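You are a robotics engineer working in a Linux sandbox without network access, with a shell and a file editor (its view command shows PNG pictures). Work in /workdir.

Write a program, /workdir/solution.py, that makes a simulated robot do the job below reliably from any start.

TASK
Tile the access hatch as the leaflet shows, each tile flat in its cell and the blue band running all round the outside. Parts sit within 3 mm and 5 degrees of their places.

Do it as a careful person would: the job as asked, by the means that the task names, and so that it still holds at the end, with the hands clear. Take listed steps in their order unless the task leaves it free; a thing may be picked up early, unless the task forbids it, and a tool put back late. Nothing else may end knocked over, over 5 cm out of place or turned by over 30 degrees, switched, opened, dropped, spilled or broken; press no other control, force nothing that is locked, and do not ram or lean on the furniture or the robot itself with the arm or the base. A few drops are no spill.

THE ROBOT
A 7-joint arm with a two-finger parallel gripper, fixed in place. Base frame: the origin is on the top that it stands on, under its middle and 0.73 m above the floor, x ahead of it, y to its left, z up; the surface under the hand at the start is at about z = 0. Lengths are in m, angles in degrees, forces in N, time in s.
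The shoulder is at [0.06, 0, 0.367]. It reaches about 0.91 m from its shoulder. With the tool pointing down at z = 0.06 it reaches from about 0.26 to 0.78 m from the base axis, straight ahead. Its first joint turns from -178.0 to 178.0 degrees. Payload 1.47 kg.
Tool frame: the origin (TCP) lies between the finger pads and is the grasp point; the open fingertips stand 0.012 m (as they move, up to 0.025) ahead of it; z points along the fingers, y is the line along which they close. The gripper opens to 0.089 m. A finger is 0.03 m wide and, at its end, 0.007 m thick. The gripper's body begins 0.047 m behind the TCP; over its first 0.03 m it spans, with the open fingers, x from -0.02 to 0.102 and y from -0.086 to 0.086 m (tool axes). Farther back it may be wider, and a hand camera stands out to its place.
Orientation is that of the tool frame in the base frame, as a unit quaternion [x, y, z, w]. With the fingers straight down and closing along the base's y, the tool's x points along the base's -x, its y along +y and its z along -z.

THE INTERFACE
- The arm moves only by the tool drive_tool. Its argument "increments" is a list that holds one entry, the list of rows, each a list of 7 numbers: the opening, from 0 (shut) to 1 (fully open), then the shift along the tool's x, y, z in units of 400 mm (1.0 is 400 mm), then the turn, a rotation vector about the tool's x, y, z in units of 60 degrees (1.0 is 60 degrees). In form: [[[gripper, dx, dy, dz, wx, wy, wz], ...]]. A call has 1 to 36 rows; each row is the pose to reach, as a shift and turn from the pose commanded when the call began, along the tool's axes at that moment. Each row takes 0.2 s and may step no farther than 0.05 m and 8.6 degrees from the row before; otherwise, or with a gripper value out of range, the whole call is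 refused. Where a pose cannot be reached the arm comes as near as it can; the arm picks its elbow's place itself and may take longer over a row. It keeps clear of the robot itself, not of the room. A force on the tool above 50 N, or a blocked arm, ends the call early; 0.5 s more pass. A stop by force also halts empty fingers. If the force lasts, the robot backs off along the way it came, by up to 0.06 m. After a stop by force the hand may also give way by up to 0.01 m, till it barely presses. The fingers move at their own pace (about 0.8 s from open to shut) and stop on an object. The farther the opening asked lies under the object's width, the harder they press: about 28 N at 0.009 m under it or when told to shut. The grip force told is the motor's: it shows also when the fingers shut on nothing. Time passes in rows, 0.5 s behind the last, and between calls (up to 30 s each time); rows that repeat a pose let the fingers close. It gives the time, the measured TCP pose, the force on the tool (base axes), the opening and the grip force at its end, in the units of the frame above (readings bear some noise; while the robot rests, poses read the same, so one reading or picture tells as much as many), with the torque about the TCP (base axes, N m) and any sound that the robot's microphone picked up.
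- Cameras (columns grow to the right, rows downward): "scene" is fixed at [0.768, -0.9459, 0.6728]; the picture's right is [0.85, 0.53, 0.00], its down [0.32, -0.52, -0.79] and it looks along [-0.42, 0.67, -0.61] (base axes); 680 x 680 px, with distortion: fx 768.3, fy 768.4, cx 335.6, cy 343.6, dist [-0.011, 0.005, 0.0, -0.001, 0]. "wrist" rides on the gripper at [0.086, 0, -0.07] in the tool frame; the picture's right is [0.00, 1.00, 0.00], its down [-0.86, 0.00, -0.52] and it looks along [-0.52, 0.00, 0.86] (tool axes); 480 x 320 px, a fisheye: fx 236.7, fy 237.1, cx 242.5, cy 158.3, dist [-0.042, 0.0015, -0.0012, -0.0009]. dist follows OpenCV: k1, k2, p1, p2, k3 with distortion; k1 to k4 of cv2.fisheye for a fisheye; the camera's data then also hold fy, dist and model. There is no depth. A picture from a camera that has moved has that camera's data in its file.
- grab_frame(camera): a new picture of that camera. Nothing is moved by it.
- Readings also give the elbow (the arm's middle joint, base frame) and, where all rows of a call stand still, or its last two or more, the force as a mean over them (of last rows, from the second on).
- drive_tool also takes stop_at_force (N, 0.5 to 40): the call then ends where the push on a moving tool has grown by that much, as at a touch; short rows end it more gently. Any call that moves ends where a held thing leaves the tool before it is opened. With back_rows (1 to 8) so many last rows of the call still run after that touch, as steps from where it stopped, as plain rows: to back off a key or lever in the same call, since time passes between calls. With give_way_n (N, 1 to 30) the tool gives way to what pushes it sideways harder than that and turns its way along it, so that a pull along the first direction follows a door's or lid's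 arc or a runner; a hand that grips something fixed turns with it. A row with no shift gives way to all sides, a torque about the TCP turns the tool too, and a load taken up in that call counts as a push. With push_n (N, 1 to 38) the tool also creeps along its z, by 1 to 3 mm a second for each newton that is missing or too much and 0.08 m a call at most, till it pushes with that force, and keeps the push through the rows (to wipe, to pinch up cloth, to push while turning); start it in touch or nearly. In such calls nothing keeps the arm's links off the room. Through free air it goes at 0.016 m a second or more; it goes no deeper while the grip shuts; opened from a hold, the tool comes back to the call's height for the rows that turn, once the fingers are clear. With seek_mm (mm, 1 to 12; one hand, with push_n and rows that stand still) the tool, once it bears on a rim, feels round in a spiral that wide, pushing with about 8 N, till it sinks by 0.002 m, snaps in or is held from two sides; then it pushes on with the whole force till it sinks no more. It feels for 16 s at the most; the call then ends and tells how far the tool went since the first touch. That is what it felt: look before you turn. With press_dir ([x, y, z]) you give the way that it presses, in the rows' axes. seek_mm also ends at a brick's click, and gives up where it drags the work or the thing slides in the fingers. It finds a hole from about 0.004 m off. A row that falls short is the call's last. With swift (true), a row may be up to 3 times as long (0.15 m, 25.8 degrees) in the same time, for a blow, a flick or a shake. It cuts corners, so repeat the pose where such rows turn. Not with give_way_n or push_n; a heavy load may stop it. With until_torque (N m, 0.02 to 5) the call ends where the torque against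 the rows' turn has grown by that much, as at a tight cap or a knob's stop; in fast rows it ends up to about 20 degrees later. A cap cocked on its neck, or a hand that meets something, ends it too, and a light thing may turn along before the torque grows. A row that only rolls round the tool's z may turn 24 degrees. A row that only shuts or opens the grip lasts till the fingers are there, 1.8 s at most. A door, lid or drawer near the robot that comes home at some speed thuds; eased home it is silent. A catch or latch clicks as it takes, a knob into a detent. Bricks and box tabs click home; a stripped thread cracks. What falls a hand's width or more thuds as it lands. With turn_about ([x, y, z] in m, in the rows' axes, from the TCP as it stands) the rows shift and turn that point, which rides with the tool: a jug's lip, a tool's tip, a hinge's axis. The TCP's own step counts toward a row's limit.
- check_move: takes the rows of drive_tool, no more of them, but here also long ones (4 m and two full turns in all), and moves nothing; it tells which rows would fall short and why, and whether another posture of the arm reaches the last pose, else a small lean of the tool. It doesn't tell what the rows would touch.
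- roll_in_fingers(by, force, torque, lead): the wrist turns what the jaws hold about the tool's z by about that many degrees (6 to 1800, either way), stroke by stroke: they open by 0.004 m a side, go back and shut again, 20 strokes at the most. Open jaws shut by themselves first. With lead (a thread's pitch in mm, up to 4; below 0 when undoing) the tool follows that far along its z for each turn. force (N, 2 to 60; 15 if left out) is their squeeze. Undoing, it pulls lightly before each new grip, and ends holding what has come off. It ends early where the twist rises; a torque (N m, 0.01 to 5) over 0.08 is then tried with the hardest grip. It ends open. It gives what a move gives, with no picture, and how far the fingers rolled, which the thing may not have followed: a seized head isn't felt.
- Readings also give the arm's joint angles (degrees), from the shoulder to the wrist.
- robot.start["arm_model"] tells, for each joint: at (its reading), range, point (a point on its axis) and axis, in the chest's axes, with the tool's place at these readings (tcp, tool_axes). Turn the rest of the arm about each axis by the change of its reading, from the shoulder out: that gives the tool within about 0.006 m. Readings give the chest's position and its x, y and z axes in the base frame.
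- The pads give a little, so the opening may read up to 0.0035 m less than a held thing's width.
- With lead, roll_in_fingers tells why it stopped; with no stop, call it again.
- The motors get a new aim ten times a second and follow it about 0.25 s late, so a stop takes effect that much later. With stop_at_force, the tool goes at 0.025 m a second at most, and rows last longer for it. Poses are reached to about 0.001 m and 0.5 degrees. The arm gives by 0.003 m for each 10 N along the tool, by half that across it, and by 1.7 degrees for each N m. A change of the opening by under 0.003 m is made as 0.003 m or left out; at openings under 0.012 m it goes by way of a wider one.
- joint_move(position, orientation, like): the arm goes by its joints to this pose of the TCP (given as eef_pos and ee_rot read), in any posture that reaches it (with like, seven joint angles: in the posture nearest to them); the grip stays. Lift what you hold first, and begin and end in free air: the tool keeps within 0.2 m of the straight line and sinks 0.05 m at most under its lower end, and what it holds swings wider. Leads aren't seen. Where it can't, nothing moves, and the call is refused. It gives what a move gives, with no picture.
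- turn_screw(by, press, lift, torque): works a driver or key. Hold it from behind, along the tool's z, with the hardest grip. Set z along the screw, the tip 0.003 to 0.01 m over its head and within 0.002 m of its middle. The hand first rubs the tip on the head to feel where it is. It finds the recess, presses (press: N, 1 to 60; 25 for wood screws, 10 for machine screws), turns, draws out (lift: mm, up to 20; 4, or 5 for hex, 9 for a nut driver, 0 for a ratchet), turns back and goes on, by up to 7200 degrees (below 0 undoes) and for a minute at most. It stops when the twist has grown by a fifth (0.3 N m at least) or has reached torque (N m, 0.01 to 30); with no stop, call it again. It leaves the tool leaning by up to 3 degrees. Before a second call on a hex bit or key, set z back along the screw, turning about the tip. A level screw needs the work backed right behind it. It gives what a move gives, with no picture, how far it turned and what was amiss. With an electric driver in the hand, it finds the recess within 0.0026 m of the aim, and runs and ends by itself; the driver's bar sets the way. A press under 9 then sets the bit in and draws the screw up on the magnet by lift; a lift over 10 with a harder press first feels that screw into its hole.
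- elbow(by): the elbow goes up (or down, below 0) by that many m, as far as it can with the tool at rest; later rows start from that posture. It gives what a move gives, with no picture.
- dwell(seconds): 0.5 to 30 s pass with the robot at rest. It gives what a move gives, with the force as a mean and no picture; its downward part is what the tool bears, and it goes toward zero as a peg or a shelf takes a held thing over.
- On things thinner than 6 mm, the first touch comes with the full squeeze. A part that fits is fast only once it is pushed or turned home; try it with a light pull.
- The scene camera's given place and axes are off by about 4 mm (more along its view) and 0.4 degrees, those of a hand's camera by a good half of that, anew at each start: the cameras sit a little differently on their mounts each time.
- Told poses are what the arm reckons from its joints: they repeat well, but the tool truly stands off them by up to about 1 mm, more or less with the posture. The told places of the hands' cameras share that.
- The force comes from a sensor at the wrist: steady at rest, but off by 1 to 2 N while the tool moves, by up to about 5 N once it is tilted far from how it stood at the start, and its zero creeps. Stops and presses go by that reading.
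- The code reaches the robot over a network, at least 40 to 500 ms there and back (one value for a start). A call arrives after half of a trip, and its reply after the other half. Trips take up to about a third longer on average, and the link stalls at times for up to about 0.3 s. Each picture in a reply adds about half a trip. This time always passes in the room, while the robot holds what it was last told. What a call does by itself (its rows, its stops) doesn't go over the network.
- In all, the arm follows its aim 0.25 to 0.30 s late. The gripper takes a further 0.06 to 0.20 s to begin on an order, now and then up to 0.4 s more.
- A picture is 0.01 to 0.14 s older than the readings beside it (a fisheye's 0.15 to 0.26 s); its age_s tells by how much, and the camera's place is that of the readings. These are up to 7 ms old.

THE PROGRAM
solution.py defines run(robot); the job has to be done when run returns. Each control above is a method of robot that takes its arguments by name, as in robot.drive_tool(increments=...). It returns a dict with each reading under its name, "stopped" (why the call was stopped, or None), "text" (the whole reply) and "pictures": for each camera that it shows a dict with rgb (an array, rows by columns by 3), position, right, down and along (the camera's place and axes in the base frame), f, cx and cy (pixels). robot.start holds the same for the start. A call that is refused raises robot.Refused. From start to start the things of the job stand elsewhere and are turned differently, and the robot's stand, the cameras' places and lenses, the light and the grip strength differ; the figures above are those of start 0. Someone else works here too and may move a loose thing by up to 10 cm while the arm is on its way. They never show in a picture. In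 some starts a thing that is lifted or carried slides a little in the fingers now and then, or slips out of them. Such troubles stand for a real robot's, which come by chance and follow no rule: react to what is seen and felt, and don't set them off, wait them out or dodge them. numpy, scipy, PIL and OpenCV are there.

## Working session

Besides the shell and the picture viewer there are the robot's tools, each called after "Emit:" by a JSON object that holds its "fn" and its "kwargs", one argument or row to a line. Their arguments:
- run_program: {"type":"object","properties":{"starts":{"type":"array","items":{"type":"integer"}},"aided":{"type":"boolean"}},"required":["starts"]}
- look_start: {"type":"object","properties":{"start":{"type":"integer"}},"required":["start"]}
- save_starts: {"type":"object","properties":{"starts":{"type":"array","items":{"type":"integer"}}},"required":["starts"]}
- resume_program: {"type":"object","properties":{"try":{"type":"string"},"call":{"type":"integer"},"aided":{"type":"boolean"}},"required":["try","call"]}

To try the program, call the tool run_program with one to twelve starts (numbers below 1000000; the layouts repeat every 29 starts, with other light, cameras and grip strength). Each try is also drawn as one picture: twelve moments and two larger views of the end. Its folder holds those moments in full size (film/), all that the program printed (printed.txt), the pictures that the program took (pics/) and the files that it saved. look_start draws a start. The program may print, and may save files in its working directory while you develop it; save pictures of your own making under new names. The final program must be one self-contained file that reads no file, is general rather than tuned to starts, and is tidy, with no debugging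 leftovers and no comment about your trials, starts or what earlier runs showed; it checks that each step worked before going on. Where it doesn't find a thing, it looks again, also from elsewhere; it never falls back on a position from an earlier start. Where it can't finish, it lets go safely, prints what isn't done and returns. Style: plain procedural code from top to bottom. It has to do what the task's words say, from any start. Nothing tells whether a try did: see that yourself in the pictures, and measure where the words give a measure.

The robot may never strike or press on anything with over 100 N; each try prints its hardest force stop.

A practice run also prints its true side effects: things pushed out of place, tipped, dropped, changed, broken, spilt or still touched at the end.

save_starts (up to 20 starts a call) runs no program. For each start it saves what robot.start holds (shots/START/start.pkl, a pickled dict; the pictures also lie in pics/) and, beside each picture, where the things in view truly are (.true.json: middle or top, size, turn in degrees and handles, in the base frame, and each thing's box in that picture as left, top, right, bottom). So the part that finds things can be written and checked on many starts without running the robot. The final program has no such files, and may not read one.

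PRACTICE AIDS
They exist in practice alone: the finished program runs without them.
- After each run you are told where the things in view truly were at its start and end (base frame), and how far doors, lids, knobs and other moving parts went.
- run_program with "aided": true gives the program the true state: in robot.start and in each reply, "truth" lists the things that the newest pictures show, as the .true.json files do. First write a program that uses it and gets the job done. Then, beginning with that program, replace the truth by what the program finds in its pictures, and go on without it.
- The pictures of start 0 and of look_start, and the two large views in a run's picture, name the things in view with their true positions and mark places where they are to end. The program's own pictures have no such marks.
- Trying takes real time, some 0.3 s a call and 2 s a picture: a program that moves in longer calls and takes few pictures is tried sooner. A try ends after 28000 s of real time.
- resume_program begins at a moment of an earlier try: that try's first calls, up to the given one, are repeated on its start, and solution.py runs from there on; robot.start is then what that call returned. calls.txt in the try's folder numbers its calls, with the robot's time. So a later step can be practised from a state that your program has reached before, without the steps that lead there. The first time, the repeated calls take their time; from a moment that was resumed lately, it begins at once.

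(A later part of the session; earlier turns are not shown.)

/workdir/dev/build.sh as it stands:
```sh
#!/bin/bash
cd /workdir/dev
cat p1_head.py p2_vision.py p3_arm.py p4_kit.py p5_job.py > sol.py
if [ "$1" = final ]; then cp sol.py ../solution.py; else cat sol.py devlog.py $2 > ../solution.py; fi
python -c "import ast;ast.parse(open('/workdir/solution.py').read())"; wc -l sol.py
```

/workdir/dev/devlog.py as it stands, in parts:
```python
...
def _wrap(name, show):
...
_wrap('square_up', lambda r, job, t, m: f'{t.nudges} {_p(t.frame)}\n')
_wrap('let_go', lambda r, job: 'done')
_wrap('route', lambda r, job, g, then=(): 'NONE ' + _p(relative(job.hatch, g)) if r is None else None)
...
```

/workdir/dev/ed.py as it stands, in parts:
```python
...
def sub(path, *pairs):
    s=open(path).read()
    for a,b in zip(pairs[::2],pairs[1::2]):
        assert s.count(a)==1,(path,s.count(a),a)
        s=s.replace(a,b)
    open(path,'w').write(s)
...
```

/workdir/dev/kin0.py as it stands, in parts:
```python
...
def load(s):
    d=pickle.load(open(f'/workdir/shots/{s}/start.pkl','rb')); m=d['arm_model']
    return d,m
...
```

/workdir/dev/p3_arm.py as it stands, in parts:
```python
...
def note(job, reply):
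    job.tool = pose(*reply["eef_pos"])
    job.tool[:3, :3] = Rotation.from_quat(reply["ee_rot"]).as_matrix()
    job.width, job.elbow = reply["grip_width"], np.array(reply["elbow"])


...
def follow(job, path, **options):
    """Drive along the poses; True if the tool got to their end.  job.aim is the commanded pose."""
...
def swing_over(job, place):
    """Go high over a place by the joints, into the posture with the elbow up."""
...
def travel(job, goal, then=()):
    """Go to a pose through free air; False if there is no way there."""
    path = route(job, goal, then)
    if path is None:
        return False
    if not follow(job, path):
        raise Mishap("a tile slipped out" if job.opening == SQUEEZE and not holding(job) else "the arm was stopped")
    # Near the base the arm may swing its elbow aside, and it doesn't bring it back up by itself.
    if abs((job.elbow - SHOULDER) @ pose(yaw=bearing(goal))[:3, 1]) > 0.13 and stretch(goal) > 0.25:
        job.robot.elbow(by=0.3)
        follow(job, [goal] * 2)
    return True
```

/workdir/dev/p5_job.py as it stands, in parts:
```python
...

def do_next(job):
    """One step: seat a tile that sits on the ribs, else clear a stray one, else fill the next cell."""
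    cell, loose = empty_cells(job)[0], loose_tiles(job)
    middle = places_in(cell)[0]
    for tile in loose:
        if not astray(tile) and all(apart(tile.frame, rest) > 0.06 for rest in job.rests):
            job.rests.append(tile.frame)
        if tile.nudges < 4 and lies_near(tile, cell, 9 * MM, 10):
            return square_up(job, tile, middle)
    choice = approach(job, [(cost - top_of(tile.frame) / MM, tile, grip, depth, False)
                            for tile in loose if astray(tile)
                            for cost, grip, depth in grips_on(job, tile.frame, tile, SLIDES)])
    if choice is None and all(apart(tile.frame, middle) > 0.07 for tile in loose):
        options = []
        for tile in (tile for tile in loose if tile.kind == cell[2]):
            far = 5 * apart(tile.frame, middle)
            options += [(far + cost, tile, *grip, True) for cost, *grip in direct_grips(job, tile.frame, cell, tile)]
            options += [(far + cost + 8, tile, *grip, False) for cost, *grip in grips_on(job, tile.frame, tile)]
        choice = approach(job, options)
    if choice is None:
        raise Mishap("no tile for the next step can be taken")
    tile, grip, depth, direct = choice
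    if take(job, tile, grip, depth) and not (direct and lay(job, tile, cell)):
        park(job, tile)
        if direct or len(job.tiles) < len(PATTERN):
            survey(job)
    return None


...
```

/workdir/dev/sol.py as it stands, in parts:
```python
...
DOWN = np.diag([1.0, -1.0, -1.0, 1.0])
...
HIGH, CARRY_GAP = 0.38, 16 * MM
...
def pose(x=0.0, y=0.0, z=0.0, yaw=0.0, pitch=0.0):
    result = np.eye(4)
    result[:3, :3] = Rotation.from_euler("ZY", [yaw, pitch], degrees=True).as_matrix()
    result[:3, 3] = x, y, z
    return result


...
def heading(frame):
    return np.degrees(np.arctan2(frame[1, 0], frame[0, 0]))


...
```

```bash
cd /workdir; grep -v "fit_kit\|fit_tile\|search_tiles\|follow_hatch" runs/015_start8/log.txt | cut -c1-260 | awk '{n=substr($0,2,4)+0; if (n>=382) print}' | head -90; sed -n 127,135p runs/015_start8/calls.txt | cut -c1-300
```

```text
[ 382  725.2] take True corner turn -90 lean 0 slide 0 str 0.622 depth 6.0 w 52.0 F 27.9 q [117.8, -74.7, -136.0, 53.6, -47.0, 66.4, 2.7] 
[ 385  730.6]   ELBOW [135.7, -38.9, -172.8, 108.3, -8.5, 33.2, -76.1] t: 730.6 eef_pos: [0.4985, -0.335, 0.0712] ee_rot: [0.926, 0.379, -0.001, 0.001] ft_force: [-0.5, 0.1, -0.1] moment: [-0.02, -0.08, 0.0] grip_width: 0
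[ 387  731.8] line_up tips in tile (-0.6 0.7 -6.2 | -90.1 t0.1) 
[ 389  736.3] creep    True err [ 0.04  0.12 -0.06] [-0.14  0.04 -0.06] F [-0.3, 0.1, -0.1] 
[ 390  739.1] creep    False err [0.14 0.12 4.84] [-0.14  0.04  0.05] F [-0.2, -0.1, 0.6] 
[ 394  743.5] examine corner (110.9 -55.2 0.0 | 179.7 t0.0) exact True off [0.49 0.03] 
[ 394  743.5] lay True (2, -1, 'corner', 180) SEATED
[ 397  748.4] examine border (-300.4 -20.0 -1.0 | 89.9 t0.0) exact True 
[ 399  753.1] creep    True err [ 0.35  0.46 -0.21] [-0.12 -0.13 -0.13] F [-0.1, 0.7, 0.9] 
[ 401  756.5] take True border turn -90 lean -10 slide 0 str 0.143 depth 5.4 w 52.0 F 27.8 q [127.9, 3.6, -128.6, 177.2, 38.9, 15.5, 5.7] 
[ 404  760.8] line_up tips in tile (-0.5 0.6 -5.4 | -90.0 t9.9) 
[ 406  765.4] creep    True err [-0.24  0.01 -0.26] [-0.12  0.08 -0.16] F [0.3, -0.3, 0.6] 
[ 407  768.6] creep    False err [-0.34  0.11  4.64] [-0.06  0.23 -0.17] F [-0.4, 0.5, 1.1] 
[ 411  773.0] examine border (-0.3 -55.1 0.0 | 179.9 t0.0) exact True off [-0.29  0.12] 
[ 411  773.0] lay True (0, -1, 'border', 180) SEATED
[ 414  778.7] examine border (-300.3 -105.5 -1.0 | -91.6 t0.0) exact True 
[ 415  780.3] follow FAILED [ 0.71  0.44 13.  ] [-0.09 -0.03  0.01][34.8, -53.2, -104.2, 168.6, -74.5, 60.9, 55.3] 
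[ 415  780.3] take RAISED Mishap("something is in the fingers' way")
[ 416  781.6] follow FAILED [  0.    0.4 -11.2] [0. 0. 0.][32.7, -53.0, -101.1, 169.3, -72.3, 61.8, 54.4] 
[ 417  782.7] let_go done 
[ 420  789.5]   ELBOW [105.0, -10.3, -133.1, 129.4, -10.7, 44.1, -65.7] t: 789.5 eef_pos: [0.4594, -0.2187, 0.209] ee_rot: [0.924, 0.382, 0.0, -0.001] ft_force: [-0.5, 0.4, 0.4] moment: [-0.06, -0.09, 0.01] grip_width: 0.0
[ 425  800.7] survey 2 views b(299.5 64.9 -1.0 | 178.1 t0.0) c!(-110.3 55.1 0.0 | 0.2 t0.0) c!(111.0 55.7 0.0 | -89.6 t0.0) b!(-0.2 55.7 0.0 | 0.7 t0.0) b!(-55.0 55.9 0.0 | -0.0 t0.0) b!(55.3 55.2 0.0 | 0.4 t0.0) b!(-111.1 0.0 0.0 | 89.8 t0.0) b!(110.9 -0.2 0.
[ 428  808.7] examine border (-300.9 -105.0 -1.0 | -91.6 t0.0) exact True 
[ 428  808.7] take False border turn 90 lean -20 slide 10 str 0.175 depth 9.0 w 62.1 F 0.0 q [106.9, 2.0, -144.5, 172.9, 8.2, 29.2, 0.6] 
[ 431  814.3] examine border (299.9 64.0 -1.0 | 178.1 t0.0) exact True 
[ 433  819.3] creep    True err [-0.42 -1.49 -1.1 ] [-0.05 -0.05  0.13] F [-0.7, -0.4, 0.3] 
[ 435  822.7] take True border turn 180 lean 20 slide 0 str 0.609 depth 9.0 w 52.0 F 28.4 q [135.2, -70.8, -152.7, 60.5, -47.9, 39.2, 41.9] 
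[ 439  830.6] creep    False err [ 0.61 -1.04 12.5 ] [ 0.22 -0.21 -0.04] F [0.0, -0.3, 0.7] 
[ 443  834.8] examine border (216.1 -20.8 -1.0 | -179.9 t0.0) exact True 
[ 443  834.8] park done
[ 446  837.5] examine border (216.0 -20.7 -1.0 | -179.8 t0.0) exact True 
[ 448  842.4] creep    True err [ 0.57 -0.58 -0.05] [ 0.17 -0.19 -0.18] F [-0.3, 0.3, 0.4] 
[ 450  845.9] take True border turn 180 lean 0 slide 0 str 0.589 depth 4.2 w 52.0 F 28.4 q [120.5, -64.8, -142.1, 70.8, -40.9, 57.6, 28.6] 
[ 452  848.7]   STOPPED stopped in row 11: the held thing left the tool; the commanded pose is now the measured one
[ 452  848.7] follow FAILED [-0.68 -0.82 -0.4 ] [ 0.06 -0.15  0.2 ][96.9, -27.1, -138.2, 142.0, -47.0, 24.3, 44.7] 
[ 452  848.7] lay RAISED Mishap('a tile slipped out')
[ 454  851.8] let_go done 
[ 457  857.4]   ELBOW [88.8, -14.9, -116.3, 129.5, -18.8, 45.1, -60.3] t: 857.4 eef_pos: [0.4586, -0.2179, 0.2093] ee_rot: [0.922, 0.386, 0.002, 0.001] ft_force: [-0.7, 0.4, 0.7] moment: [-0.06, -0.12, 0.02] grip_width: 0
[ 462  868.6] survey 2 views c!(-110.3 55.1 0.0 | 0.2 t0.0) c!(111.0 55.7 0.0 | -89.6 t0.0) b!(-0.2 55.7 0.0 | 0.7 t0.0) b!(-55.0 55.9 0.0 | -0.0 t0.0) b!(55.3 55.2 0.0 | 0.4 t0.0) b!(-111.1 0.0 0.0 | 89.8 t0.0) b!(110.9 -0.2 0.0 | -90.0 t0.0) s!(0.4 0.5 0.0 |
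[ 465  874.6] examine border (-48.9 -55.1 4.7 | -178.8 t12.4) exact False off [6.29 0.11] 
[ 468  881.7] creep    True err [-0.39 -0.61 -0.  ] [ 0.07 -0.2   0.29] F [-0.5, 0.4, 0.8] 
[ 472  886.4] examine border (-55.1 -55.5 0.0 | -179.6 t0.0) exact True off [ 0.1  -0.31] 
[ 472  886.4] square_up 1 (-55.1 -55.5 0.0 | -179.6 t0.0)
[ 473  886.4]   check: would fall short: row 9, 10 (row 9: the arm would meet the robot's body; short by 0.003 m and 1.0 degrees; no clear posture reaches the last pose from here; it does with the tool turned by [-10.0, 10.
[ 474  886.4]   check: would fall short: row 12 (row 12: the arm would meet the robot's body; short by 0.011 m and 0.0 degrees; no clear posture reaches the last pose from here; it does with the tool turned by [-10.0, 10.0,
[ 474  886.4] route NONE (-293.2 -105.2 47.1 | -1.6 t20.0) 
[ 475  886.4]   check: would fall short: row 5 (row 5: the arm would meet the robot's body; short by 0.004 m and 0.0 degrees; another posture of the arm reaches the last pose)
[ 476  886.4]   check: would fall short: row 12 (row 12: joint 7 at its end (1 is at the shoulder); short by 0.032 m and 0.0 degrees; another posture of the arm reaches the last pose)
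[ 476  886.4] route NONE (-300.6 -93.8 45.4 | -91.6 t30.0) 
[ 477  886.4]   check: would fall short: row 5, 6 (row 5: joint 3, 7 at its end (1 is at the shoulder); short by 0.007 m and 1.0 degrees; another posture of the arm reaches the last pose)
[ 478  886.4]   check: would fall short: row 12, 13 (row 12: joint 3, 7 at its end (1 is at the shoulder); short by 0.012 m and 0.0 degrees; another posture of the arm reaches the last pose)
[ 478  886.4] route NONE (-300.5 -91.2 43.7 | -91.6 t38.0) 
[ 479  886.4]   check: would fall short: row 10, 11, 12 (row 10: the arm would meet the robot's body; short by 0.016 m and 12.0 degrees; no clear posture reaches the last pose from here)
[ 480  886.4]   check: would fall short: row 16, 17 (row 16: the arm would meet the robot's body; short by 0.056 m and 0.0 degrees; no clear posture reaches the last pose from here)
[ 480  886.4] route NONE (-301.3 -118.8 43.7 | 88.4 t38.0) 
[ 482  891.3] let_go done 
[ 485  899.3]   ELBOW [88.5, -15.1, -116.1, 129.3, -18.8, 45.4, -60.3] t: 899.3 eef_pos: [0.4585, -0.2184, 0.2097] ee_rot: [0.923, 0.386, 0.002, -0.001] ft_force: [-0.7, 0.1, 0.5] moment: [0.0, -0.13, 0.01] grip_width: 0.
[ 490  910.6] survey 2 views c!(-110.3 55.1 0.0 | 0.2 t0.0) c!(111.0 55.7 0.0 | -89.6 t0.0) b!(-0.2 55.7 0.0 | 0.7 t0.0) b!(-55.0 55.9 0.0 | -0.0 t0.0) b!(55.3 55.2 0.0 | 0.4 t0.0) b!(-111.1 0.0 0.0 | 89.8 t0.0) b!(110.9 -0.2 0.0 | -90.0 t0.0) s!(0.4 0.5 0.0 |
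[ 491  910.6]   check: would fall short: row 9, 10 (row 9: the arm would meet the robot's body; short by 0.005 m and 2.0 degrees; no clear posture reaches the last pose from here; it does with the tool turned by [-10.0, 10.
[ 492  910.6]   check: would fall short: row 11, 12 (row 11: the arm would meet the robot's body; short by 0.004 m and 0.0 degrees; no clear posture reaches the last pose from here; it does with the tool turned by [-10.0, 1
[ 492  910.6] route NONE (-293.2 -105.2 47.1 | -1.6 t20.0) 
[ 493  910.6]   check: would fall short: row 6 (row 6: the arm would meet the robot's body; short by 0.004 m and 0.0 degrees; another posture of the arm reaches the last pose)
[ 494  910.6]   check: would fall short: row 11 (row 11: the arm would meet the robot's body; short by 0.004 m and 0.0 degrees; another posture of the arm reaches the last pose)
[ 494  910.6] route NONE (-300.6 -93.8 45.4 | -91.6 t30.0) 
[ 497  918.8] examine border (-300.6 -104.8 -1.0 | -91.4 t0.0) exact True 
[ 499  923.7] creep    True err [ 0.29 -0.24 -0.73] [-0.24 -0.02 -0.01] F [-0.1, 0.6, 2.2] 
[ 501  927.0] take True border turn 0 lean 38 slide 0 str 0.184 depth 6.8 w 52.0 F 28.2 q [75.9, 23.4, -59.1, 171.4, 2.9, 30.1, 146.3] 
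[ 504  931.2]   ELBOW [31.2, 22.5, -27.1, 148.7, -21.2, 42.8, 158.1] t: 931.2 eef_pos: [0.3036, -0.0702, 0.0657] ee_rot: [-0.36, 0.874, -0.125, -0.302] ft_force: [-0.2, 0.6, 1.1] moment: [0.03, -0.15, 0.06] grip_width: 
[ 507  938.1] creep    False err [ 0.19 -0.64  9.  ] [-0.15  0.1  -0.21] F [-0.2, 1.0, 2.3] 
[ 511  942.4] examine border (-215.7 -20.7 -1.0 | -90.1 t0.0) exact True 
[ 511  942.4] park done
[ 514  950.5] examine border (-214.2 -20.5 -1.0 | -90.4 t0.0) exact True 
[ 516  955.4] creep    True err [ 0.26 -0.35  0.35] [-0.15  0.06 -0.14] F [-0.6, 0.3, 0.6] 
[ 518  958.8] take True border turn 180 lean 0 slide 0 str 0.178 depth 4.2 w 52.0 F 28.0 q [-5.3, 20.3, -19.8, 144.2, -158.3, -17.8, 90.7] 
[ 521  962.9] line_up tips in tile (-1.4 -0.0 -3.6 | 179.9 t0.6) 
[ 523  967.5] creep    True err [-0.52 -0.67  1.31] [-0.29 -0.27 -0.25] F [-0.8, 0.0, 0.4] 
[ 524  970.8] creep    False err [-0.52 -0.87  6.01] [-0.29 -0.27 -0.25] F [-1.0, 0.3, 1.2] 
[ 528  975.1] examine border (55.5 -56.2 0.0 | 179.7 t0.0) exact True off [ 0.3 -1. ] 
[ 528  975.1] lay True (1, -1, 'border', 180) SEATED
[ 532  979.8]   check: would fall short: row 11, 12, 13, 14 (row 11: joint 6, 7 at its end (1 is at the shoulder); short by 0.003 m and 9.0 degrees; another posture of the arm reaches the last pose)
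[ 533  979.8]   check: would fall short: row 8, 9, 10, 11 (row 8: joint 6, 7 at its end (1 is at the shoulder); short by 0.002 m and 9.0 degrees; another posture of the arm reaches the last pose)
[ 533  979.8] route NONE (0.0 -90.0 180.0 | -90.0 t0.0) 
[ 534  979.8]   check: would fall short: row 3, 4 (row 3: the arm is stretched; short by 0.019 m and 0.0 degrees; another posture of the arm reaches the last pose)
[ 535  979.8]   check: would fall short: row 7, 8 (row 7: the arm is stretched; short by 0.021 m and 0.0 degrees; another posture of the arm reaches the last pose)
[ 535  979.8] route NONE (170.0 0.0 180.0 | 90.0 t0.0) 
[ 538  986.6] survey 2 views c!(-110.3 55.1 0.0 | 0.2 t0.0) c!(111.0 55.7 0.0 | -89.6 t0.0) b!(-0.2 55.7 0.0 | 0.7 t0.0) b!(-55.0 55.9 0.0 | -0.0 t0.0) b!(55.3 55.2 0.0 | 0.4 t0.0) b!(-111.1 0.0 0.0 | 89.8 t0.0) b!(110.9 -0.2 0.0 | -90.0 t0.0) s!(0.4 0.5 0.0 |
[ 539  991.2] cpu total 83.297518531
127 250.4 s drive_tool
128 251.9 s drive_tool
129 253.4 s drive_tool
130 253.6 s check_move
131 259.9 s drive_tool
132 261.2 s elbow
133 262.4 s drive_tool
134 262.5 s grab_frame
135 265.5 s check_move
```

```bash
cd /workdir/dev; cat ed.py; cat summ.py; python - <<'E'
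from ed import *
sub('p3_arm.py','''    job.width, job.elbow = reply["grip_width"], np.array(reply["elbow"])
''','''    job.width, job.elbow, job.joints = reply["grip_width"], np.array(reply["elbow"]), np.array(reply["joint angles"])
''')
sub('p3_arm.py','''        follow(job, [goal] * 2)
    return True
''','''        follow(job, [goal] * 2)
    return True


def untangle(job):
    """If the shoulder or the wrist has flipped over, take the usual posture again, high over the hatch."""
    if np.abs(job.joints[[2, 4]]).max() > 90:
        stands = [pose(*job.hatch[:2, 3], HIGH, heading(job.aim) + turn) @ DOWN for turn in (0, 60, -60)]
        if any(travel(job, stand) for stand in stands):
            swing_over(job, job.hatch)
''')
sub('p5_job.py','''        try:
            do_next(job)
''','''        try:
            untangle(job)
            do_next(job)
''')
sub('devlog.py','''_wrap('let_go',''','''_wrap('swing_over', lambda r, job, p: f'{r} {job.joints}')
_wrap('let_go',''')
E
python -c "
import pickle;s=pickle.load(open('/workdir/shots/8/start.pkl','rb'));print(s.keys()); print(s['joint angles']); print(s['arm_model'])"; ./build.sh dev
```

```text
import sys
def sub(path, *pairs):
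    s=open(path).read()
    for a,b in zip(pairs[::2],pairs[1::2]):
        assert s.count(a)==1,(path,s.count(a),a)
        s=s.replace(a,b)
    open(path,'w').write(s)
def between(path,a,b,new):
    s=open(path).read(); i=s.index(a); j=s.index(b,i) if b else len(s)
    open(path,'w').write(s[:i]+new+s[j:])
import sys,re,glob,numpy as np
for d in sorted(sum((glob.glob(f'/workdir/runs/{a}*') for a in sys.argv[1:]),[])):
    try: L=open(d+'/log.txt').read().split('\n')
    except FileNotFoundError: continue
    print('==',d.split('/')[-1],L[-2][:50],'| lays',sum(' lay True' in l for l in L),'parks',sum(' park ' in l for l in L),'line_ups',sum(' line_up ' in l for l in L),'squares',sum(' square_up ' in l for l in L),'surveys',sum(' survey ' in l for l in L), 'noroute',sum('route NONE' in l for l in L))
    off=np.array([[float(x) for x in re.search(r'off \[(.*)\]',L[i-1]).group(1).split()] for i,l in enumerate(L) if ' lay True' in l and 'off [' in L[i-1]])
    cells=np.array([[int(x) for x in re.search(r'True \((-?\d), (-?\d)',l).groups()] for i,l in enumerate(L) if ' lay True' in l and 'off [' in L[i-1]])
    if len(off): e=off-0.4*np.c_[np.trunc(cells[:,0]/2),cells[:,1]]; print('   off rms',e.std(0).round(2),'mean',e.mean(0).round(2),'max',np.abs(e).max(0).round(2), '| depth',sorted(round(-float(l.split('(')[1].split()[2]),1) for l in L if 'tips in tile' in l)[:4], '|',[l.split('calibrate')[1].split(')')[0] for l in L if ' calibrate ' in l])
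    for l in L:
        if re.search('RAISED|STOPPED|SOUND|FAILED|REFUSED|NOT SEATED|take False|lay False|square_up|Traceback|Error',l): print('  ',l[:170])
dict_keys(['stopped', 'text', 't', 'eef_pos', 'ee_rot', 'ft_force', 'moment', 'grip_width', 'grasp_force', 'joint angles', 'elbow', 'chest position', 'chest axes', 'pictures', 'arm_model'])
[-53.1, 6.6, 18.7, 119.4, -2.6, 54.4, 147.1]
{'at': [-53.07, 6.62, 18.75, 119.41, -2.58, 54.4, 147.07], 'range': [[-175.0, 175.0], [-116.0, 118.0], [-175.0, 175.0], [-3.0, 181.0], [-175.0, 175.0], [-95.0, 178.0], [-175.0, 175.0]], 'point': [[0.06, 0.0, 0.0], [0.06, 0.0, 0.0], [0.0803, -0.027, 0.2911], [0.1234, -0.0563, 0.2854], [0.393, -0.235, 0.1486], [0.393, -0.235, 0.1486], [0.4568, -0.2763, 0.0516]], 'axis': [[0.0, 0.0, 1.0], [0.7994, 0.6009, 0.0], [0.0692, -0.0921, 0.9933], [0.5652, 0.8242, 0.037], [0.6821, -0.4416, -0.5828], [0.5437, 0.8393, 0.0005], [-0.0005, 0.0009, -1.0]], 'slides': [False, False, False, False, False, False, False], 'tcp': [0.4567, -0.2762, -0.0982], 'tool_axes': [[-1.0, 0.0001, 0.0005], [0.0001, 1.0, 0.0009], [-0.0005, 0.0009, -1.0]]}
1164 sol.py
```

View /workdir/start0/pics/000_scene.png

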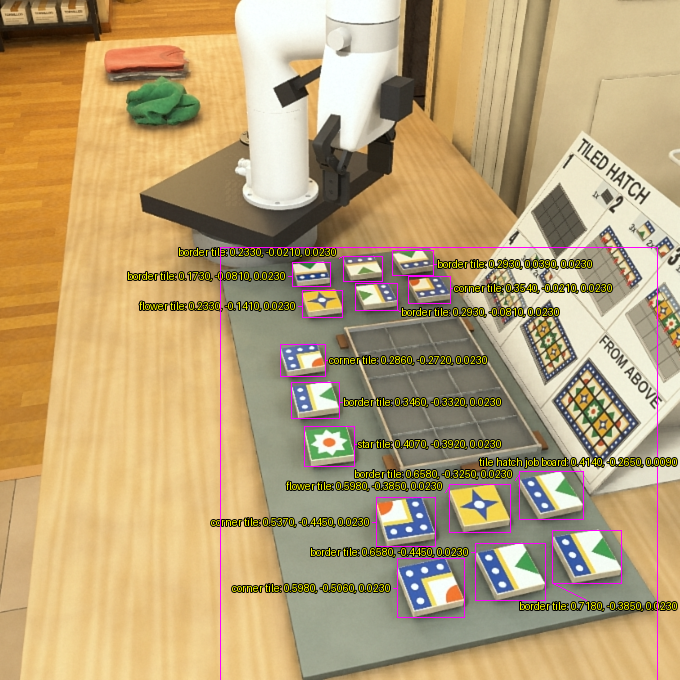

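Emit:
{"fn": "run_program", "kwargs": {
  "starts": [8,14,15,16,17,18,19,20]
}}

```text
start 8: the program ran to its end; ended at 647 s after 356 calls; force stops 0; side effects: none; picture: runs/016_start8/film.png
truly, at the start (base frame, m): corner tile middle [0.354, -0.021, 0.023], turned -135.0 degrees; corner tile middle [0.286, -0.272, 0.023], turned 46.0 degrees; corner tile middle [0.537, -0.446, 0.023], turned -137.0 degrees; corner tile middle [0.597, -0.506, 0.023], turned 47.0 degrees; border tile middle [0.293, -0.081, 0.023], turned -45.0 degrees; border tile middle [0.658, -0.325, 0.023], turned 137.0 degrees; border tile middle [0.293, 0.039, 0.023], turned -132.0 degrees; border tile middle [0.718, -0.386, 0.023], turned 133.0 degrees; border tile middle [0.233, -0.021, 0.023], turned 45.0 degrees; border tile middle [0.346, -0.332, 0.023], turned 134.0 degrees; border tile middle [0.173, -0.081, 0.023], turned -137.0 degrees; border tile middle [0.658, -0.446, 0.023], turned 137.0 degrees; flower tile middle [0.597, -0.386, 0.023], turned -137.0 degrees; flower tile middle [0.233, -0.141, 0.023], turned -135.0 degrees; star tile middle [0.407, -0.393, 0.023], turned 132.0 degrees; hatch panel middle [0.46, -0.219, 0.019], turned -45.0 degrees
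truly, at the end (base frame, m): corner tile middle [0.421, -0.101, 0.024], turned -46.0 degrees; corner tile middle [0.342, -0.179, 0.024], turned 45.0 degrees; corner tile middle [0.578, -0.258, 0.024], turned -135.0 degrees; corner tile middle [0.498, -0.336, 0.024], turned 135.0 degrees; border tile middle [0.499, -0.18, 0.024], turned -45.0 degrees; border tile middle [0.381, -0.14, 0.024], turned 45.0 degrees; border tile middle [0.46, -0.14, 0.024], turned -45.0 degrees; border tile middle [0.381, -0.219, 0.024], turned 134.0 degrees; border tile middle [0.421, -0.258, 0.024], turned 135.0 degrees; border tile middle [0.538, -0.219, 0.024], turned -45.0 degrees; border tile middle [0.459, -0.298, 0.024], turned 135.0 degrees; border tile middle [0.538, -0.297, 0.024], turned -135.0 degrees; flower tile middle [0.421, -0.18, 0.024], turned -135.0 degrees; flower tile middle [0.498, -0.258, 0.024], turned -135.0 degrees; star tile middle [0.459, -0.219, 0.024], turned -135.0 degrees; tile hatch job board middle [0.414, -0.265, 0.009], turned -45.0 degrees
Looking round again: a tile slipped out.
All fifteen tiles lie in their cells.

start 14: the program ran to its end; ended at 552 s after 334 calls; force stops 0; side effects: none; picture: runs/016_start14/film.png
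truly, at the start (base frame, m): corner tile middle [0.389, 0.014, 0.023], turned -135.0 degrees; corner tile middle [0.322, -0.237, 0.023], turned 46.0 degrees; corner tile middle [0.573, -0.41, 0.023], turned -137.0 degrees; corner tile middle [0.633, -0.47, 0.023], turned 47.0 degrees; border tile middle [0.329, -0.046, 0.023], turned -45.0 degrees; border tile middle [0.693, -0.29, 0.023], turned 137.0 degrees; border tile middle [0.329, 0.074, 0.023], turned -132.0 degrees; border tile middle [0.753, -0.35, 0.023], turned 133.0 degrees; border tile middle [0.269, 0.014, 0.023], turned 45.0 degrees; border tile middle [0.382, -0.297, 0.023], turned 134.0 degrees; border tile middle [0.209, -0.046, 0.023], turned -137.0 degrees; border tile middle [0.693, -0.41, 0.023], turned 137.0 degrees; flower tile middle [0.633, -0.35, 0.023], turned -137.0 degrees; flower tile middle [0.269, -0.106, 0.023], turned -135.0 degrees; star tile middle [0.442, -0.357, 0.023], turned 132.0 degrees; leaflet middle [0.648, -0.031, 0.133], turned -45.0 degrees
truly, at the end (base frame, m): corner tile middle [0.378, -0.144, 0.024], turned 45.0 degrees; corner tile middle [0.456, -0.066, 0.024], turned -45.0 degrees; corner tile middle [0.613, -0.223, 0.024], turned -135.0 degrees; corner tile middle [0.534, -0.302, 0.024], turned 135.0 degrees; border tile middle [0.534, -0.144, 0.024], turned -45.0 degrees; border tile middle [0.573, -0.262, 0.024], turned -135.0 degrees; border tile middle [0.573, -0.184, 0.024], turned -45.0 degrees; border tile middle [0.495, -0.262, 0.024], turned 135.0 degrees; border tile middle [0.416, -0.105, 0.024], turned 45.0 degrees; border tile middle [0.495, -0.105, 0.024], turned -45.0 degrees; border tile middle [0.416, -0.183, 0.024], turned 135.0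 degrees; border tile middle [0.456, -0.222, 0.024], turned 135.0 degrees; flower tile middle [0.535, -0.223, 0.024], turned -135.0 degrees; flower tile middle [0.456, -0.145, 0.024], turned -135.0 degrees; star tile middle [0.495, -0.183, 0.024], turned -135.0 degrees; tile hatch job board middle [0.449, -0.23, 0.009], turned -45.0 degrees
All fifteen tiles lie in their cells.

start 15: the program ran to its end; ended at 601 s after 325 calls; force stops 0; side effects: none; picture: runs/016_start15/film.png
truly, at the start (base frame, m): corner tile middle [0.165, 0.435, 0.023], turned -90.0 degrees; corner tile middle [0.295, 0.21, 0.023], turned 91.0 degrees; corner tile middle [0.595, 0.265, 0.023], turned -92.0 degrees; corner tile middle [0.68, 0.265, 0.023], turned 92.0 degrees; border tile middle [0.165, 0.35, 0.023], turned 0.0 degrees; border tile middle [0.595, 0.435, 0.023], turned -178.0 degrees; border tile middle [0.08, 0.435, 0.023], turned -87.0 degrees; border tile middle [0.68, 0.435, 0.023], turned 178.0 degrees; border tile middle [0.08, 0.35, 0.023], turned 90.0 degrees; border tile middle [0.38, 0.21, 0.023], turned 179.0 degrees; border tile middle [0.08, 0.265, 0.023], turned -92.0 degrees; border tile middle [0.68, 0.35, 0.023], turned -178.0 degrees; flower tile middle [0.595, 0.35, 0.023], turned -92.0 degrees; flower tile middle [0.165, 0.265, 0.023], turned -90.0 degrees; star tile middle [0.465, 0.21, 0.023], turned 178.0 degrees; tile hatch job board middle [0.38, 0.305, 0.009], turned 0.0 degrees
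truly, at the end (base frame, m): corner tile middle [0.491, 0.314, 0.024], turned 180.0 degrees; corner tile middle [0.269, 0.426, 0.024], turned 0.0 degrees; corner tile middle [0.491, 0.426, 0.024], turned -90.0 degrees; corner tile middle [0.269, 0.314, 0.024], turned 90.0 degrees; border tile middle [0.379, 0.426, 0.024], turned 0.0 degrees; border tile middle [0.269, 0.37, 0.024], turned 90.0 degrees; border tile middle [0.38, 0.314, 0.024], turned -180.0 degrees; border tile middle [0.436, 0.314, 0.024], turned 180.0 degrees; border tile middle [0.325, 0.426, 0.024], turned 0.0 degrees; border tile middle [0.436, 0.425, 0.024], turned 0.0 degrees; border tile middle [0.492, 0.37, 0.024], turned -90.0 degrees; border tile middle [0.324, 0.314, 0.024], turned 180.0 degrees; flower tile middle [0.435, 0.37, 0.024], turned -90.0 degrees; flower tile middle [0.325, 0.37, 0.024], turned 0.0 degrees; star tile middle [0.38, 0.37, 0.024], turned -90.0 degrees; tile hatch job board middle [0.38, 0.305, 0.009], turned 0.0 degrees
Looking round again: a tile slipped out.
All fifteen tiles lie in their cells.

start 16: the program ran to its end; ended at 578 s after 334 calls; force stops 0; side effects: none; picture: runs/016_start16/film.png
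truly, at the start (base frame, m): corner tile middle [0.389, 0.014, 0.023], turned -135.0 degrees; corner tile middle [0.322, -0.237, 0.023], turned 46.0 degrees; corner tile middle [0.573, -0.41, 0.023], turned -137.0 degrees; corner tile middle [0.633, -0.47, 0.023], turned 47.0 degrees; border tile middle [0.329, -0.046, 0.023], turned -45.0 degrees; border tile middle [0.693, -0.29, 0.023], turned 137.0 degrees; border tile middle [0.329, 0.074, 0.023], turned -132.0 degrees; border tile middle [0.753, -0.35, 0.023], turned 133.0 degrees; border tile middle [0.269, 0.014, 0.023], turned 45.0 degrees; border tile middle [0.382, -0.297, 0.023], turned 134.0 degrees; border tile middle [0.209, -0.046, 0.023], turned -137.0 degrees; border tile middle [0.693, -0.41, 0.023], turned 137.0 degrees; flower tile middle [0.633, -0.35, 0.023], turned -137.0 degrees; flower tile middle [0.269, -0.106, 0.023], turned -135.0 degrees; star tile middle [0.442, -0.357, 0.023], turned 132.0 degrees; leaflet middle [0.648, -0.031, 0.133], turned -45.0 degrees
truly, at the end (base frame, m): corner tile middle [0.378, -0.145, 0.024], turned 44.0 degrees; corner tile middle [0.456, -0.066, 0.024], turned -45.0 degrees; corner tile middle [0.613, -0.224, 0.024], turned -135.0 degrees; corner tile middle [0.534, -0.302, 0.024], turned 135.0 degrees; border tile middle [0.534, -0.145, 0.024], turned -45.0 degrees; border tile middle [0.573, -0.263, 0.024], turned -135.0 degrees; border tile middle [0.574, -0.184, 0.024], turned -45.0 degrees; border tile middle [0.494, -0.263, 0.024], turned 135.0 degrees; border tile middle [0.416, -0.105, 0.024], turned 45.0 degrees; border tile middle [0.495, -0.106, 0.024], turned -45.0 degrees; border tile middle [0.417, -0.184, 0.024], turned 135.0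 degrees; border tile middle [0.456, -0.224, 0.024], turned 135.0 degrees; flower tile middle [0.534, -0.223, 0.024], turned -135.0 degrees; flower tile middle [0.456, -0.145, 0.024], turned -135.0 degrees; star tile middle [0.495, -0.183, 0.024], turned -135.0 degrees; tile hatch job board middle [0.449, -0.23, 0.009], turned -45.0 degrees
All fifteen tiles lie in their cells.

start 17: the program ran to its end; ended at 582 s after 307 calls; force stops 0; side effects: none; picture: runs/016_start17/film.png
truly, at the start (base frame, m): corner tile middle [0.165, 0.435, 0.023], turned -90.0 degrees; corner tile middle [0.295, 0.21, 0.023], turned 91.0 degrees; corner tile middle [0.595, 0.265, 0.023], turned -92.0 degrees; corner tile middle [0.68, 0.265, 0.023], turned 92.0 degrees; border tile middle [0.165, 0.35, 0.023], turned 0.0 degrees; border tile middle [0.595, 0.435, 0.023], turned -178.0 degrees; border tile middle [0.08, 0.435, 0.023], turned -87.0 degrees; border tile middle [0.68, 0.435, 0.023], turned 178.0 degrees; border tile middle [0.08, 0.35, 0.023], turned 90.0 degrees; border tile middle [0.38, 0.21, 0.023], turned 179.0 degrees; border tile middle [0.08, 0.265, 0.023], turned -92.0 degrees; border tile middle [0.68, 0.35, 0.023], turned -178.0 degrees; flower tile middle [0.595, 0.35, 0.023], turned -92.0 degrees; flower tile middle [0.165, 0.265, 0.023], turned -90.0 degrees; star tile middle [0.465, 0.21, 0.023], turned 178.0 degrees; leaflet middle [0.38, 0.587, 0.133], turned 0.0 degrees
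truly, at the end (base frame, m): corner tile middle [0.491, 0.314, 0.024], turned -180.0 degrees; corner tile middle [0.269, 0.426, 0.024], turned 0.0 degrees; corner tile middle [0.491, 0.426, 0.024], turned -90.0 degrees; corner tile middle [0.269, 0.314, 0.024], turned 90.0 degrees; border tile middle [0.379, 0.426, 0.024], turned 0.0 degrees; border tile middle [0.268, 0.37, 0.024], turned 90.0 degrees; border tile middle [0.38, 0.314, 0.024], turned -180.0 degrees; border tile middle [0.435, 0.314, 0.024], turned 180.0 degrees; border tile middle [0.324, 0.426, 0.024], turned 0.0 degrees; border tile middle [0.435, 0.426, 0.024], turned 0.0 degrees; border tile middle [0.491, 0.37, 0.024], turned -90.0 degrees; border tile middle [0.324, 0.314, 0.024], turned 180.0 degrees; flower tile middle [0.435, 0.37, 0.024], turned -90.0 degrees; flower tile middle [0.324, 0.37, 0.024], turned -89.0 degrees; star tile middle [0.38, 0.37, 0.024], turned -90.0 degrees; tile hatch job board middle [0.38, 0.305, 0.009], turned 0.0 degrees
All fifteen tiles lie in their cells.

start 18: the program ran to its end; ended at 518 s after 305 calls; force stops 0; side effects: none; picture: runs/016_start18/film.png
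truly, at the start (base frame, m): corner tile middle [0.165, 0.435, 0.023], turned -90.0 degrees; corner tile middle [0.295, 0.21, 0.023], turned 91.0 degrees; corner tile middle [0.595, 0.265, 0.023], turned -92.0 degrees; corner tile middle [0.68, 0.265, 0.023], turned 92.0 degrees; border tile middle [0.165, 0.35, 0.023], turned 0.0 degrees; border tile middle [0.595, 0.435, 0.023], turned -178.0 degrees; border tile middle [0.08, 0.435, 0.023], turned -87.0 degrees; border tile middle [0.68, 0.435, 0.023], turned 178.0 degrees; border tile middle [0.08, 0.35, 0.023], turned 90.0 degrees; border tile middle [0.38, 0.21, 0.023], turned 179.0 degrees; border tile middle [0.08, 0.265, 0.023], turned -92.0 degrees; border tile middle [0.68, 0.35, 0.023], turned -178.0 degrees; flower tile middle [0.595, 0.35, 0.023], turned -92.0 degrees; flower tile middle [0.165, 0.265, 0.023], turned -90.0 degrees; star tile middle [0.465, 0.21, 0.023], turned 177.0 degrees; hatch panel middle [0.38, 0.37, 0.019], turned 0.0 degrees
truly, at the end (base frame, m): corner tile middle [0.492, 0.315, 0.024], turned 179.0 degrees; corner tile middle [0.269, 0.426, 0.024], turned 0.0 degrees; corner tile middle [0.491, 0.425, 0.024], turned -90.0 degrees; corner tile middle [0.269, 0.314, 0.024], turned 91.0 degrees; border tile middle [0.379, 0.426, 0.024], turned 0.0 degrees; border tile middle [0.269, 0.37, 0.024], turned 90.0 degrees; border tile middle [0.381, 0.315, 0.024], turned -180.0 degrees; border tile middle [0.435, 0.314, 0.024], turned -180.0 degrees; border tile middle [0.324, 0.426, 0.024], turned 0.0 degrees; border tile middle [0.435, 0.426, 0.024], turned 0.0 degrees; border tile middle [0.491, 0.369, 0.024], turned -90.0 degrees; border tile middle [0.325, 0.315,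 0.024], turned -180.0 degrees; flower tile middle [0.435, 0.37, 0.024], turned -90.0 degrees; flower tile middle [0.324, 0.37, 0.024], turned -90.0 degrees; star tile middle [0.379, 0.371, 0.024], turned -90.0 degrees; tile hatch job board middle [0.38, 0.305, 0.009], turned 0.0 degrees
All fifteen tiles lie in their cells.

start 19: the program ran to its end; ended at 575 s after 307 calls; force stops 0; side effects: none; picture: runs/016_start19/film.png
truly, at the start (base frame, m): corner tile middle [0.165, 0.435, 0.023], turned -90.0 degrees; corner tile middle [0.295, 0.21, 0.023], turned 91.0 degrees; corner tile middle [0.595, 0.265, 0.023], turned -92.0 degrees; corner tile middle [0.68, 0.265, 0.023], turned 92.0 degrees; border tile middle [0.165, 0.35, 0.023], turned 0.0 degrees; border tile middle [0.595, 0.435, 0.023], turned -178.0 degrees; border tile middle [0.08, 0.435, 0.023], turned -87.0 degrees; border tile middle [0.68, 0.435, 0.023], turned 178.0 degrees; border tile middle [0.08, 0.35, 0.023], turned 90.0 degrees; border tile middle [0.38, 0.21, 0.023], turned 179.0 degrees; border tile middle [0.08, 0.265, 0.023], turned -92.0 degrees; border tile middle [0.68, 0.35, 0.023], turned -178.0 degrees; flower tile middle [0.595, 0.35, 0.023], turned -92.0 degrees; flower tile middle [0.165, 0.265, 0.023], turned -90.0 degrees; star tile middle [0.465, 0.21, 0.023], turned 177.0 degrees; hatch panel middle [0.38, 0.37, 0.019], turned 0.0 degrees
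truly, at the end (base frame, m): corner tile middle [0.491, 0.314, 0.024], turned 180.0 degrees; corner tile middle [0.269, 0.426, 0.024], turned 0.0 degrees; corner tile middle [0.491, 0.426, 0.024], turned -90.0 degrees; corner tile middle [0.269, 0.314, 0.024], turned 90.0 degrees; border tile middle [0.38, 0.426, 0.024], turned 0.0 degrees; border tile middle [0.269, 0.369, 0.024], turned 90.0 degrees; border tile middle [0.379, 0.314, 0.024], turned -180.0 degrees; border tile middle [0.435, 0.314, 0.024], turned 180.0 degrees; border tile middle [0.324, 0.426, 0.024], turned 0.0 degrees; border tile middle [0.435, 0.426, 0.024], turned 0.0 degrees; border tile middle [0.491, 0.369, 0.024], turned -90.0 degrees; border tile middle [0.324, 0.314, 0.024], turned -180.0 degrees; flower tile middle [0.435, 0.37, 0.024], turned -90.0 degrees; flower tile middle [0.324, 0.37, 0.024], turned -180.0 degrees; star tile middle [0.38, 0.37, 0.024], turned -90.0 degrees; tile hatch job board middle [0.38, 0.305, 0.009], turned 0.0 degrees
All fifteen tiles lie in their cells.

start 20: the program ran to its end; ended at 662 s after 339 calls; force stops 0; side effects: none; picture: runs/016_start20/film.png
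truly, at the start (base frame, m): corner tile middle [0.165, 0.435, 0.023], turned -90.0 degrees; corner tile middle [0.295, 0.21, 0.023], turned 91.0 degrees; corner tile middle [0.595, 0.265, 0.023], turned -92.0 degrees; corner tile middle [0.68, 0.265, 0.023], turned 92.0 degrees; border tile middle [0.165, 0.35, 0.023], turned 0.0 degrees; border tile middle [0.595, 0.435, 0.023], turned -178.0 degrees; border tile middle [0.08, 0.435, 0.023], turned -87.0 degrees; border tile middle [0.68, 0.435, 0.023], turned 178.0 degrees; border tile middle [0.08, 0.35, 0.023], turned 90.0 degrees; border tile middle [0.38, 0.21, 0.023], turned 179.0 degrees; border tile middle [0.08, 0.265, 0.023], turned -92.0 degrees; border tile middle [0.68, 0.35, 0.023], turned -178.0 degrees; flower tile middle [0.595, 0.35, 0.023], turned -92.0 degrees; flower tile middle [0.165, 0.265, 0.023], turned -90.0 degrees; star tile middle [0.465, 0.21, 0.023], turned 178.0 degrees; hatch panel middle [0.38, 0.37, 0.019], turned 0.0 degrees
truly, at the end (base frame, m): corner tile middle [0.491, 0.315, 0.024], turned -179.0 degrees; corner tile middle [0.269, 0.426, 0.024], turned 1.0 degrees; corner tile middle [0.491, 0.426, 0.024], turned -90.0 degrees; corner tile middle [0.269, 0.314, 0.024], turned 90.0 degrees; border tile middle [0.38, 0.426, 0.024], turned 0.0 degrees; border tile middle [0.269, 0.37, 0.024], turned 90.0 degrees; border tile middle [0.38, 0.314, 0.024], turned 180.0 degrees; border tile middle [0.435, 0.315, 0.024], turned 180.0 degrees; border tile middle [0.324, 0.426, 0.024], turned 0.0 degrees; border tile middle [0.436, 0.426, 0.024], turned 0.0 degrees; border tile middle [0.491, 0.37, 0.024], turned -91.0 degrees; border tile middle [0.324, 0.315, 0.024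], turned 180.0 degrees; flower tile middle [0.435, 0.371, 0.024], turned -90.0 degrees; flower tile middle [0.324, 0.371, 0.024], turned -90.0 degrees; star tile middle [0.38, 0.371, 0.024], turned -90.0 degrees; tile hatch job board middle [0.38, 0.305, 0.009], turned 0.0 degrees
Looking round again: a tile slipped out.
All fifteen tiles lie in their cells.
```

```bash
cd /workdir; python dev/summ.py 016; grep -h "swing_over" runs/016_*/log.txt | cut -c1-150
```

```text
== 016_start14 [ 334  551.9] cpu total 24.627158525 | lays 15 parks 3 line_ups 15 squares 0 surveys 2 noroute 1
   off rms [0.27 0.38] mean [-0.16  0.19] max [0.71 0.8 ] | depth [2.9, 3.6, 3.6, 3.8] | [' [-0.57  1.91 -1.14  2.85 -5.03  4.79] (495.3 -183.2 28.7 | -45.0 t0.0']
== 016_start15 [ 325  600.5] cpu total 31.108740674 | lays 15 parks 1 line_ups 15 squares 0 surveys 3 noroute 0
   off rms [0.35 0.37] mean [ 0.1  -0.32] max [0.78 0.71] | depth [3.3, 3.7, 3.9, 5.3] | [' [ 1.8  -1.93  1.58 -0.51  5.23 -4.7 ] (379.6 370.8 28.7 | -0.0 t0.0']
   [ 173  325.2]   STOPPED stopped in row 6: the held thing left the tool; the commanded pose is now the measured one
   [ 173  325.2] follow FAILED [-0.  -0.6  0.4] [-0.   -0.16  0.08][47.8, 7.9, 15.9, 165.2, -16.6, 7.5, -9.8] 
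   [ 173  325.2] take RAISED Mishap('a tile slipped out')
   [ 184  349.8] take False flower turn 0 lean 0 slide 0 str 0.213 depth 9.0 w 62.0 F 0.0 q [51.1, 6.6, 14.2, 165.5, -12.9, 8.4, 78.2] 
== 016_start16 [ 334  577.6] cpu total 24.668030208 | lays 15 parks 3 line_ups 15 squares 0 surveys 2 noroute 1
   off rms [0.3  0.27] mean [ 0.09 -0.12] max [0.66 0.58] | depth [2.6, 3.6, 4.1, 4.2] | [' [ 0.79 -0.72  2.85 -3.29 -0.69  2.31] (494.4 -184.8 29.1 | -45.0 t0.0']
== 016_start17 [ 307  581.6] cpu total 23.844093173 | lays 15 parks 1 line_ups 15 squares 0 surveys 2 noroute 0
   off rms [0.36 0.16] mean [ 0.07 -0.13] max [0.74 0.38] | depth [2.9, 3.9, 3.9, 4.9] | [' [ 1.14  1.73 -2.86 -0.25  1.45 -3.  ] (380.8 369.5 29.0 | -0.0 t0.0']
== 016_start18 [ 305  517.9] cpu total 23.823937363 | lays 15 parks 1 line_ups 15 squares 0 surveys 2 noroute 0
   off rms [0.44 0.33] mean [0.02 0.02] max [0.8  0.61] | depth [1.8, 3.6, 3.9, 4.6] | [' [1.84 1.59 0.33 3.06 1.89 0.27] (379.8 369.2 28.8 | -0.0 t0.0']
   [ 228  389.2]   STOPPED stopped in row 5: the held thing left the tool; the commanded pose is now the measured one
== 016_start19 [ 307  574.8] cpu total 24.455041552 | lays 15 parks 1 line_ups 15 squares 0 surveys 2 noroute 0
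   off rms [0.32 0.34] mean [-0.23 -0.2 ] max [0.74 0.73] | depth [3.9, 4.3, 4.3, 4.3] | [' [ 0.33 -0.51 -0.58  1.44 -5.4   4.45] (380.5 370.8 29.1 | -0.0 t0.0']
== 016_start20 [ 339  661.5] cpu total 29.436511234 | lays 15 parks 2 line_ups 15 squares 0 surveys 3 noroute 0
   off rms [0.3  0.21] mean [-0.18  0.21] max [0.62 0.67] | depth [3.5, 3.6, 4.0, 4.5] | [' [0.09 0.65 5.43 2.54 1.93 1.16] (379.9 369.5 28.6 | -0.0 t0.0']
   [ 292  558.5]   STOPPED stopped in row 7: the held thing left the tool; the commanded pose is now the measured one
   [ 292  558.5] follow FAILED [7.29 1.16 0.1 ] [ 0.   -0.23 -0.15][37.5, 31.0, 1.9, 122.4, -2.7, 26.4, 41.6] 
   [ 292  558.5] lay RAISED Mishap('a tile slipped out')
== 016_start8 [ 356  646.8] cpu total 37.002808204 | lays 15 parks 3 line_ups 15 squares 0 surveys 3 noroute 3
   off rms [0.31 0.25] mean [-0.27  0.26] max [0.87 0.63] | depth [3.5, 3.5, 3.5, 3.7] | [' [ 2.69  1.14 -1.13 -0.93 -0.77  2.82] (459.3 -217.9 29.2 | -44.9 t0.0']
   [ 305  541.7]   STOPPED stopped in row 6: the held thing left the tool; the commanded pose is now the measured one
   [ 305  541.7] follow FAILED [-1.12 -1.   -0.3 ] [ 0.1   0.32 -0.15][81.9, 53.0, -65.2, 152.2, 49.0, 45.6, 103.0] 
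   [ 305  541.7] park RAISED Mishap('a tile slipped out')
[   3    8.2] swing_over True [-17.2  -0.7  -6.2 109.1   0.1  71.5 -68.7] 
[   3    7.3] swing_over True [ 51.5   2.9  -3.5 104.8   0.2  72.2 -42.3] 
[   3    7.4] swing_over True [-17.5  -1.8  -5.5 110.1  -0.1  71.5 -68.1] 
[   3    8.4] swing_over True [ 52.    0.5  -3.7 107.6   0.2  72.  -42.5] 
[   3    7.4] swing_over True [ 55.8  -0.2  -6.8 108.4   0.   71.6 -40.8] 
[   3    8.2] swing_over True [ 45.7   0.6   3.7 107.5   0.   71.8 -40.9] 
[   3    8.7] swing_over True [ 41.3   2.1   7.6 105.7  -0.1  72.4 -41.2] 
[   3   11.0] swing_over True [-42.7  -3.2  12.5 111.8   0.6  71.2 -75.3] 
[ 317  573.9] swing_over True [-23.3  -4.4  -5.2 113.1  -0.5  71.4 -73.3] 
```

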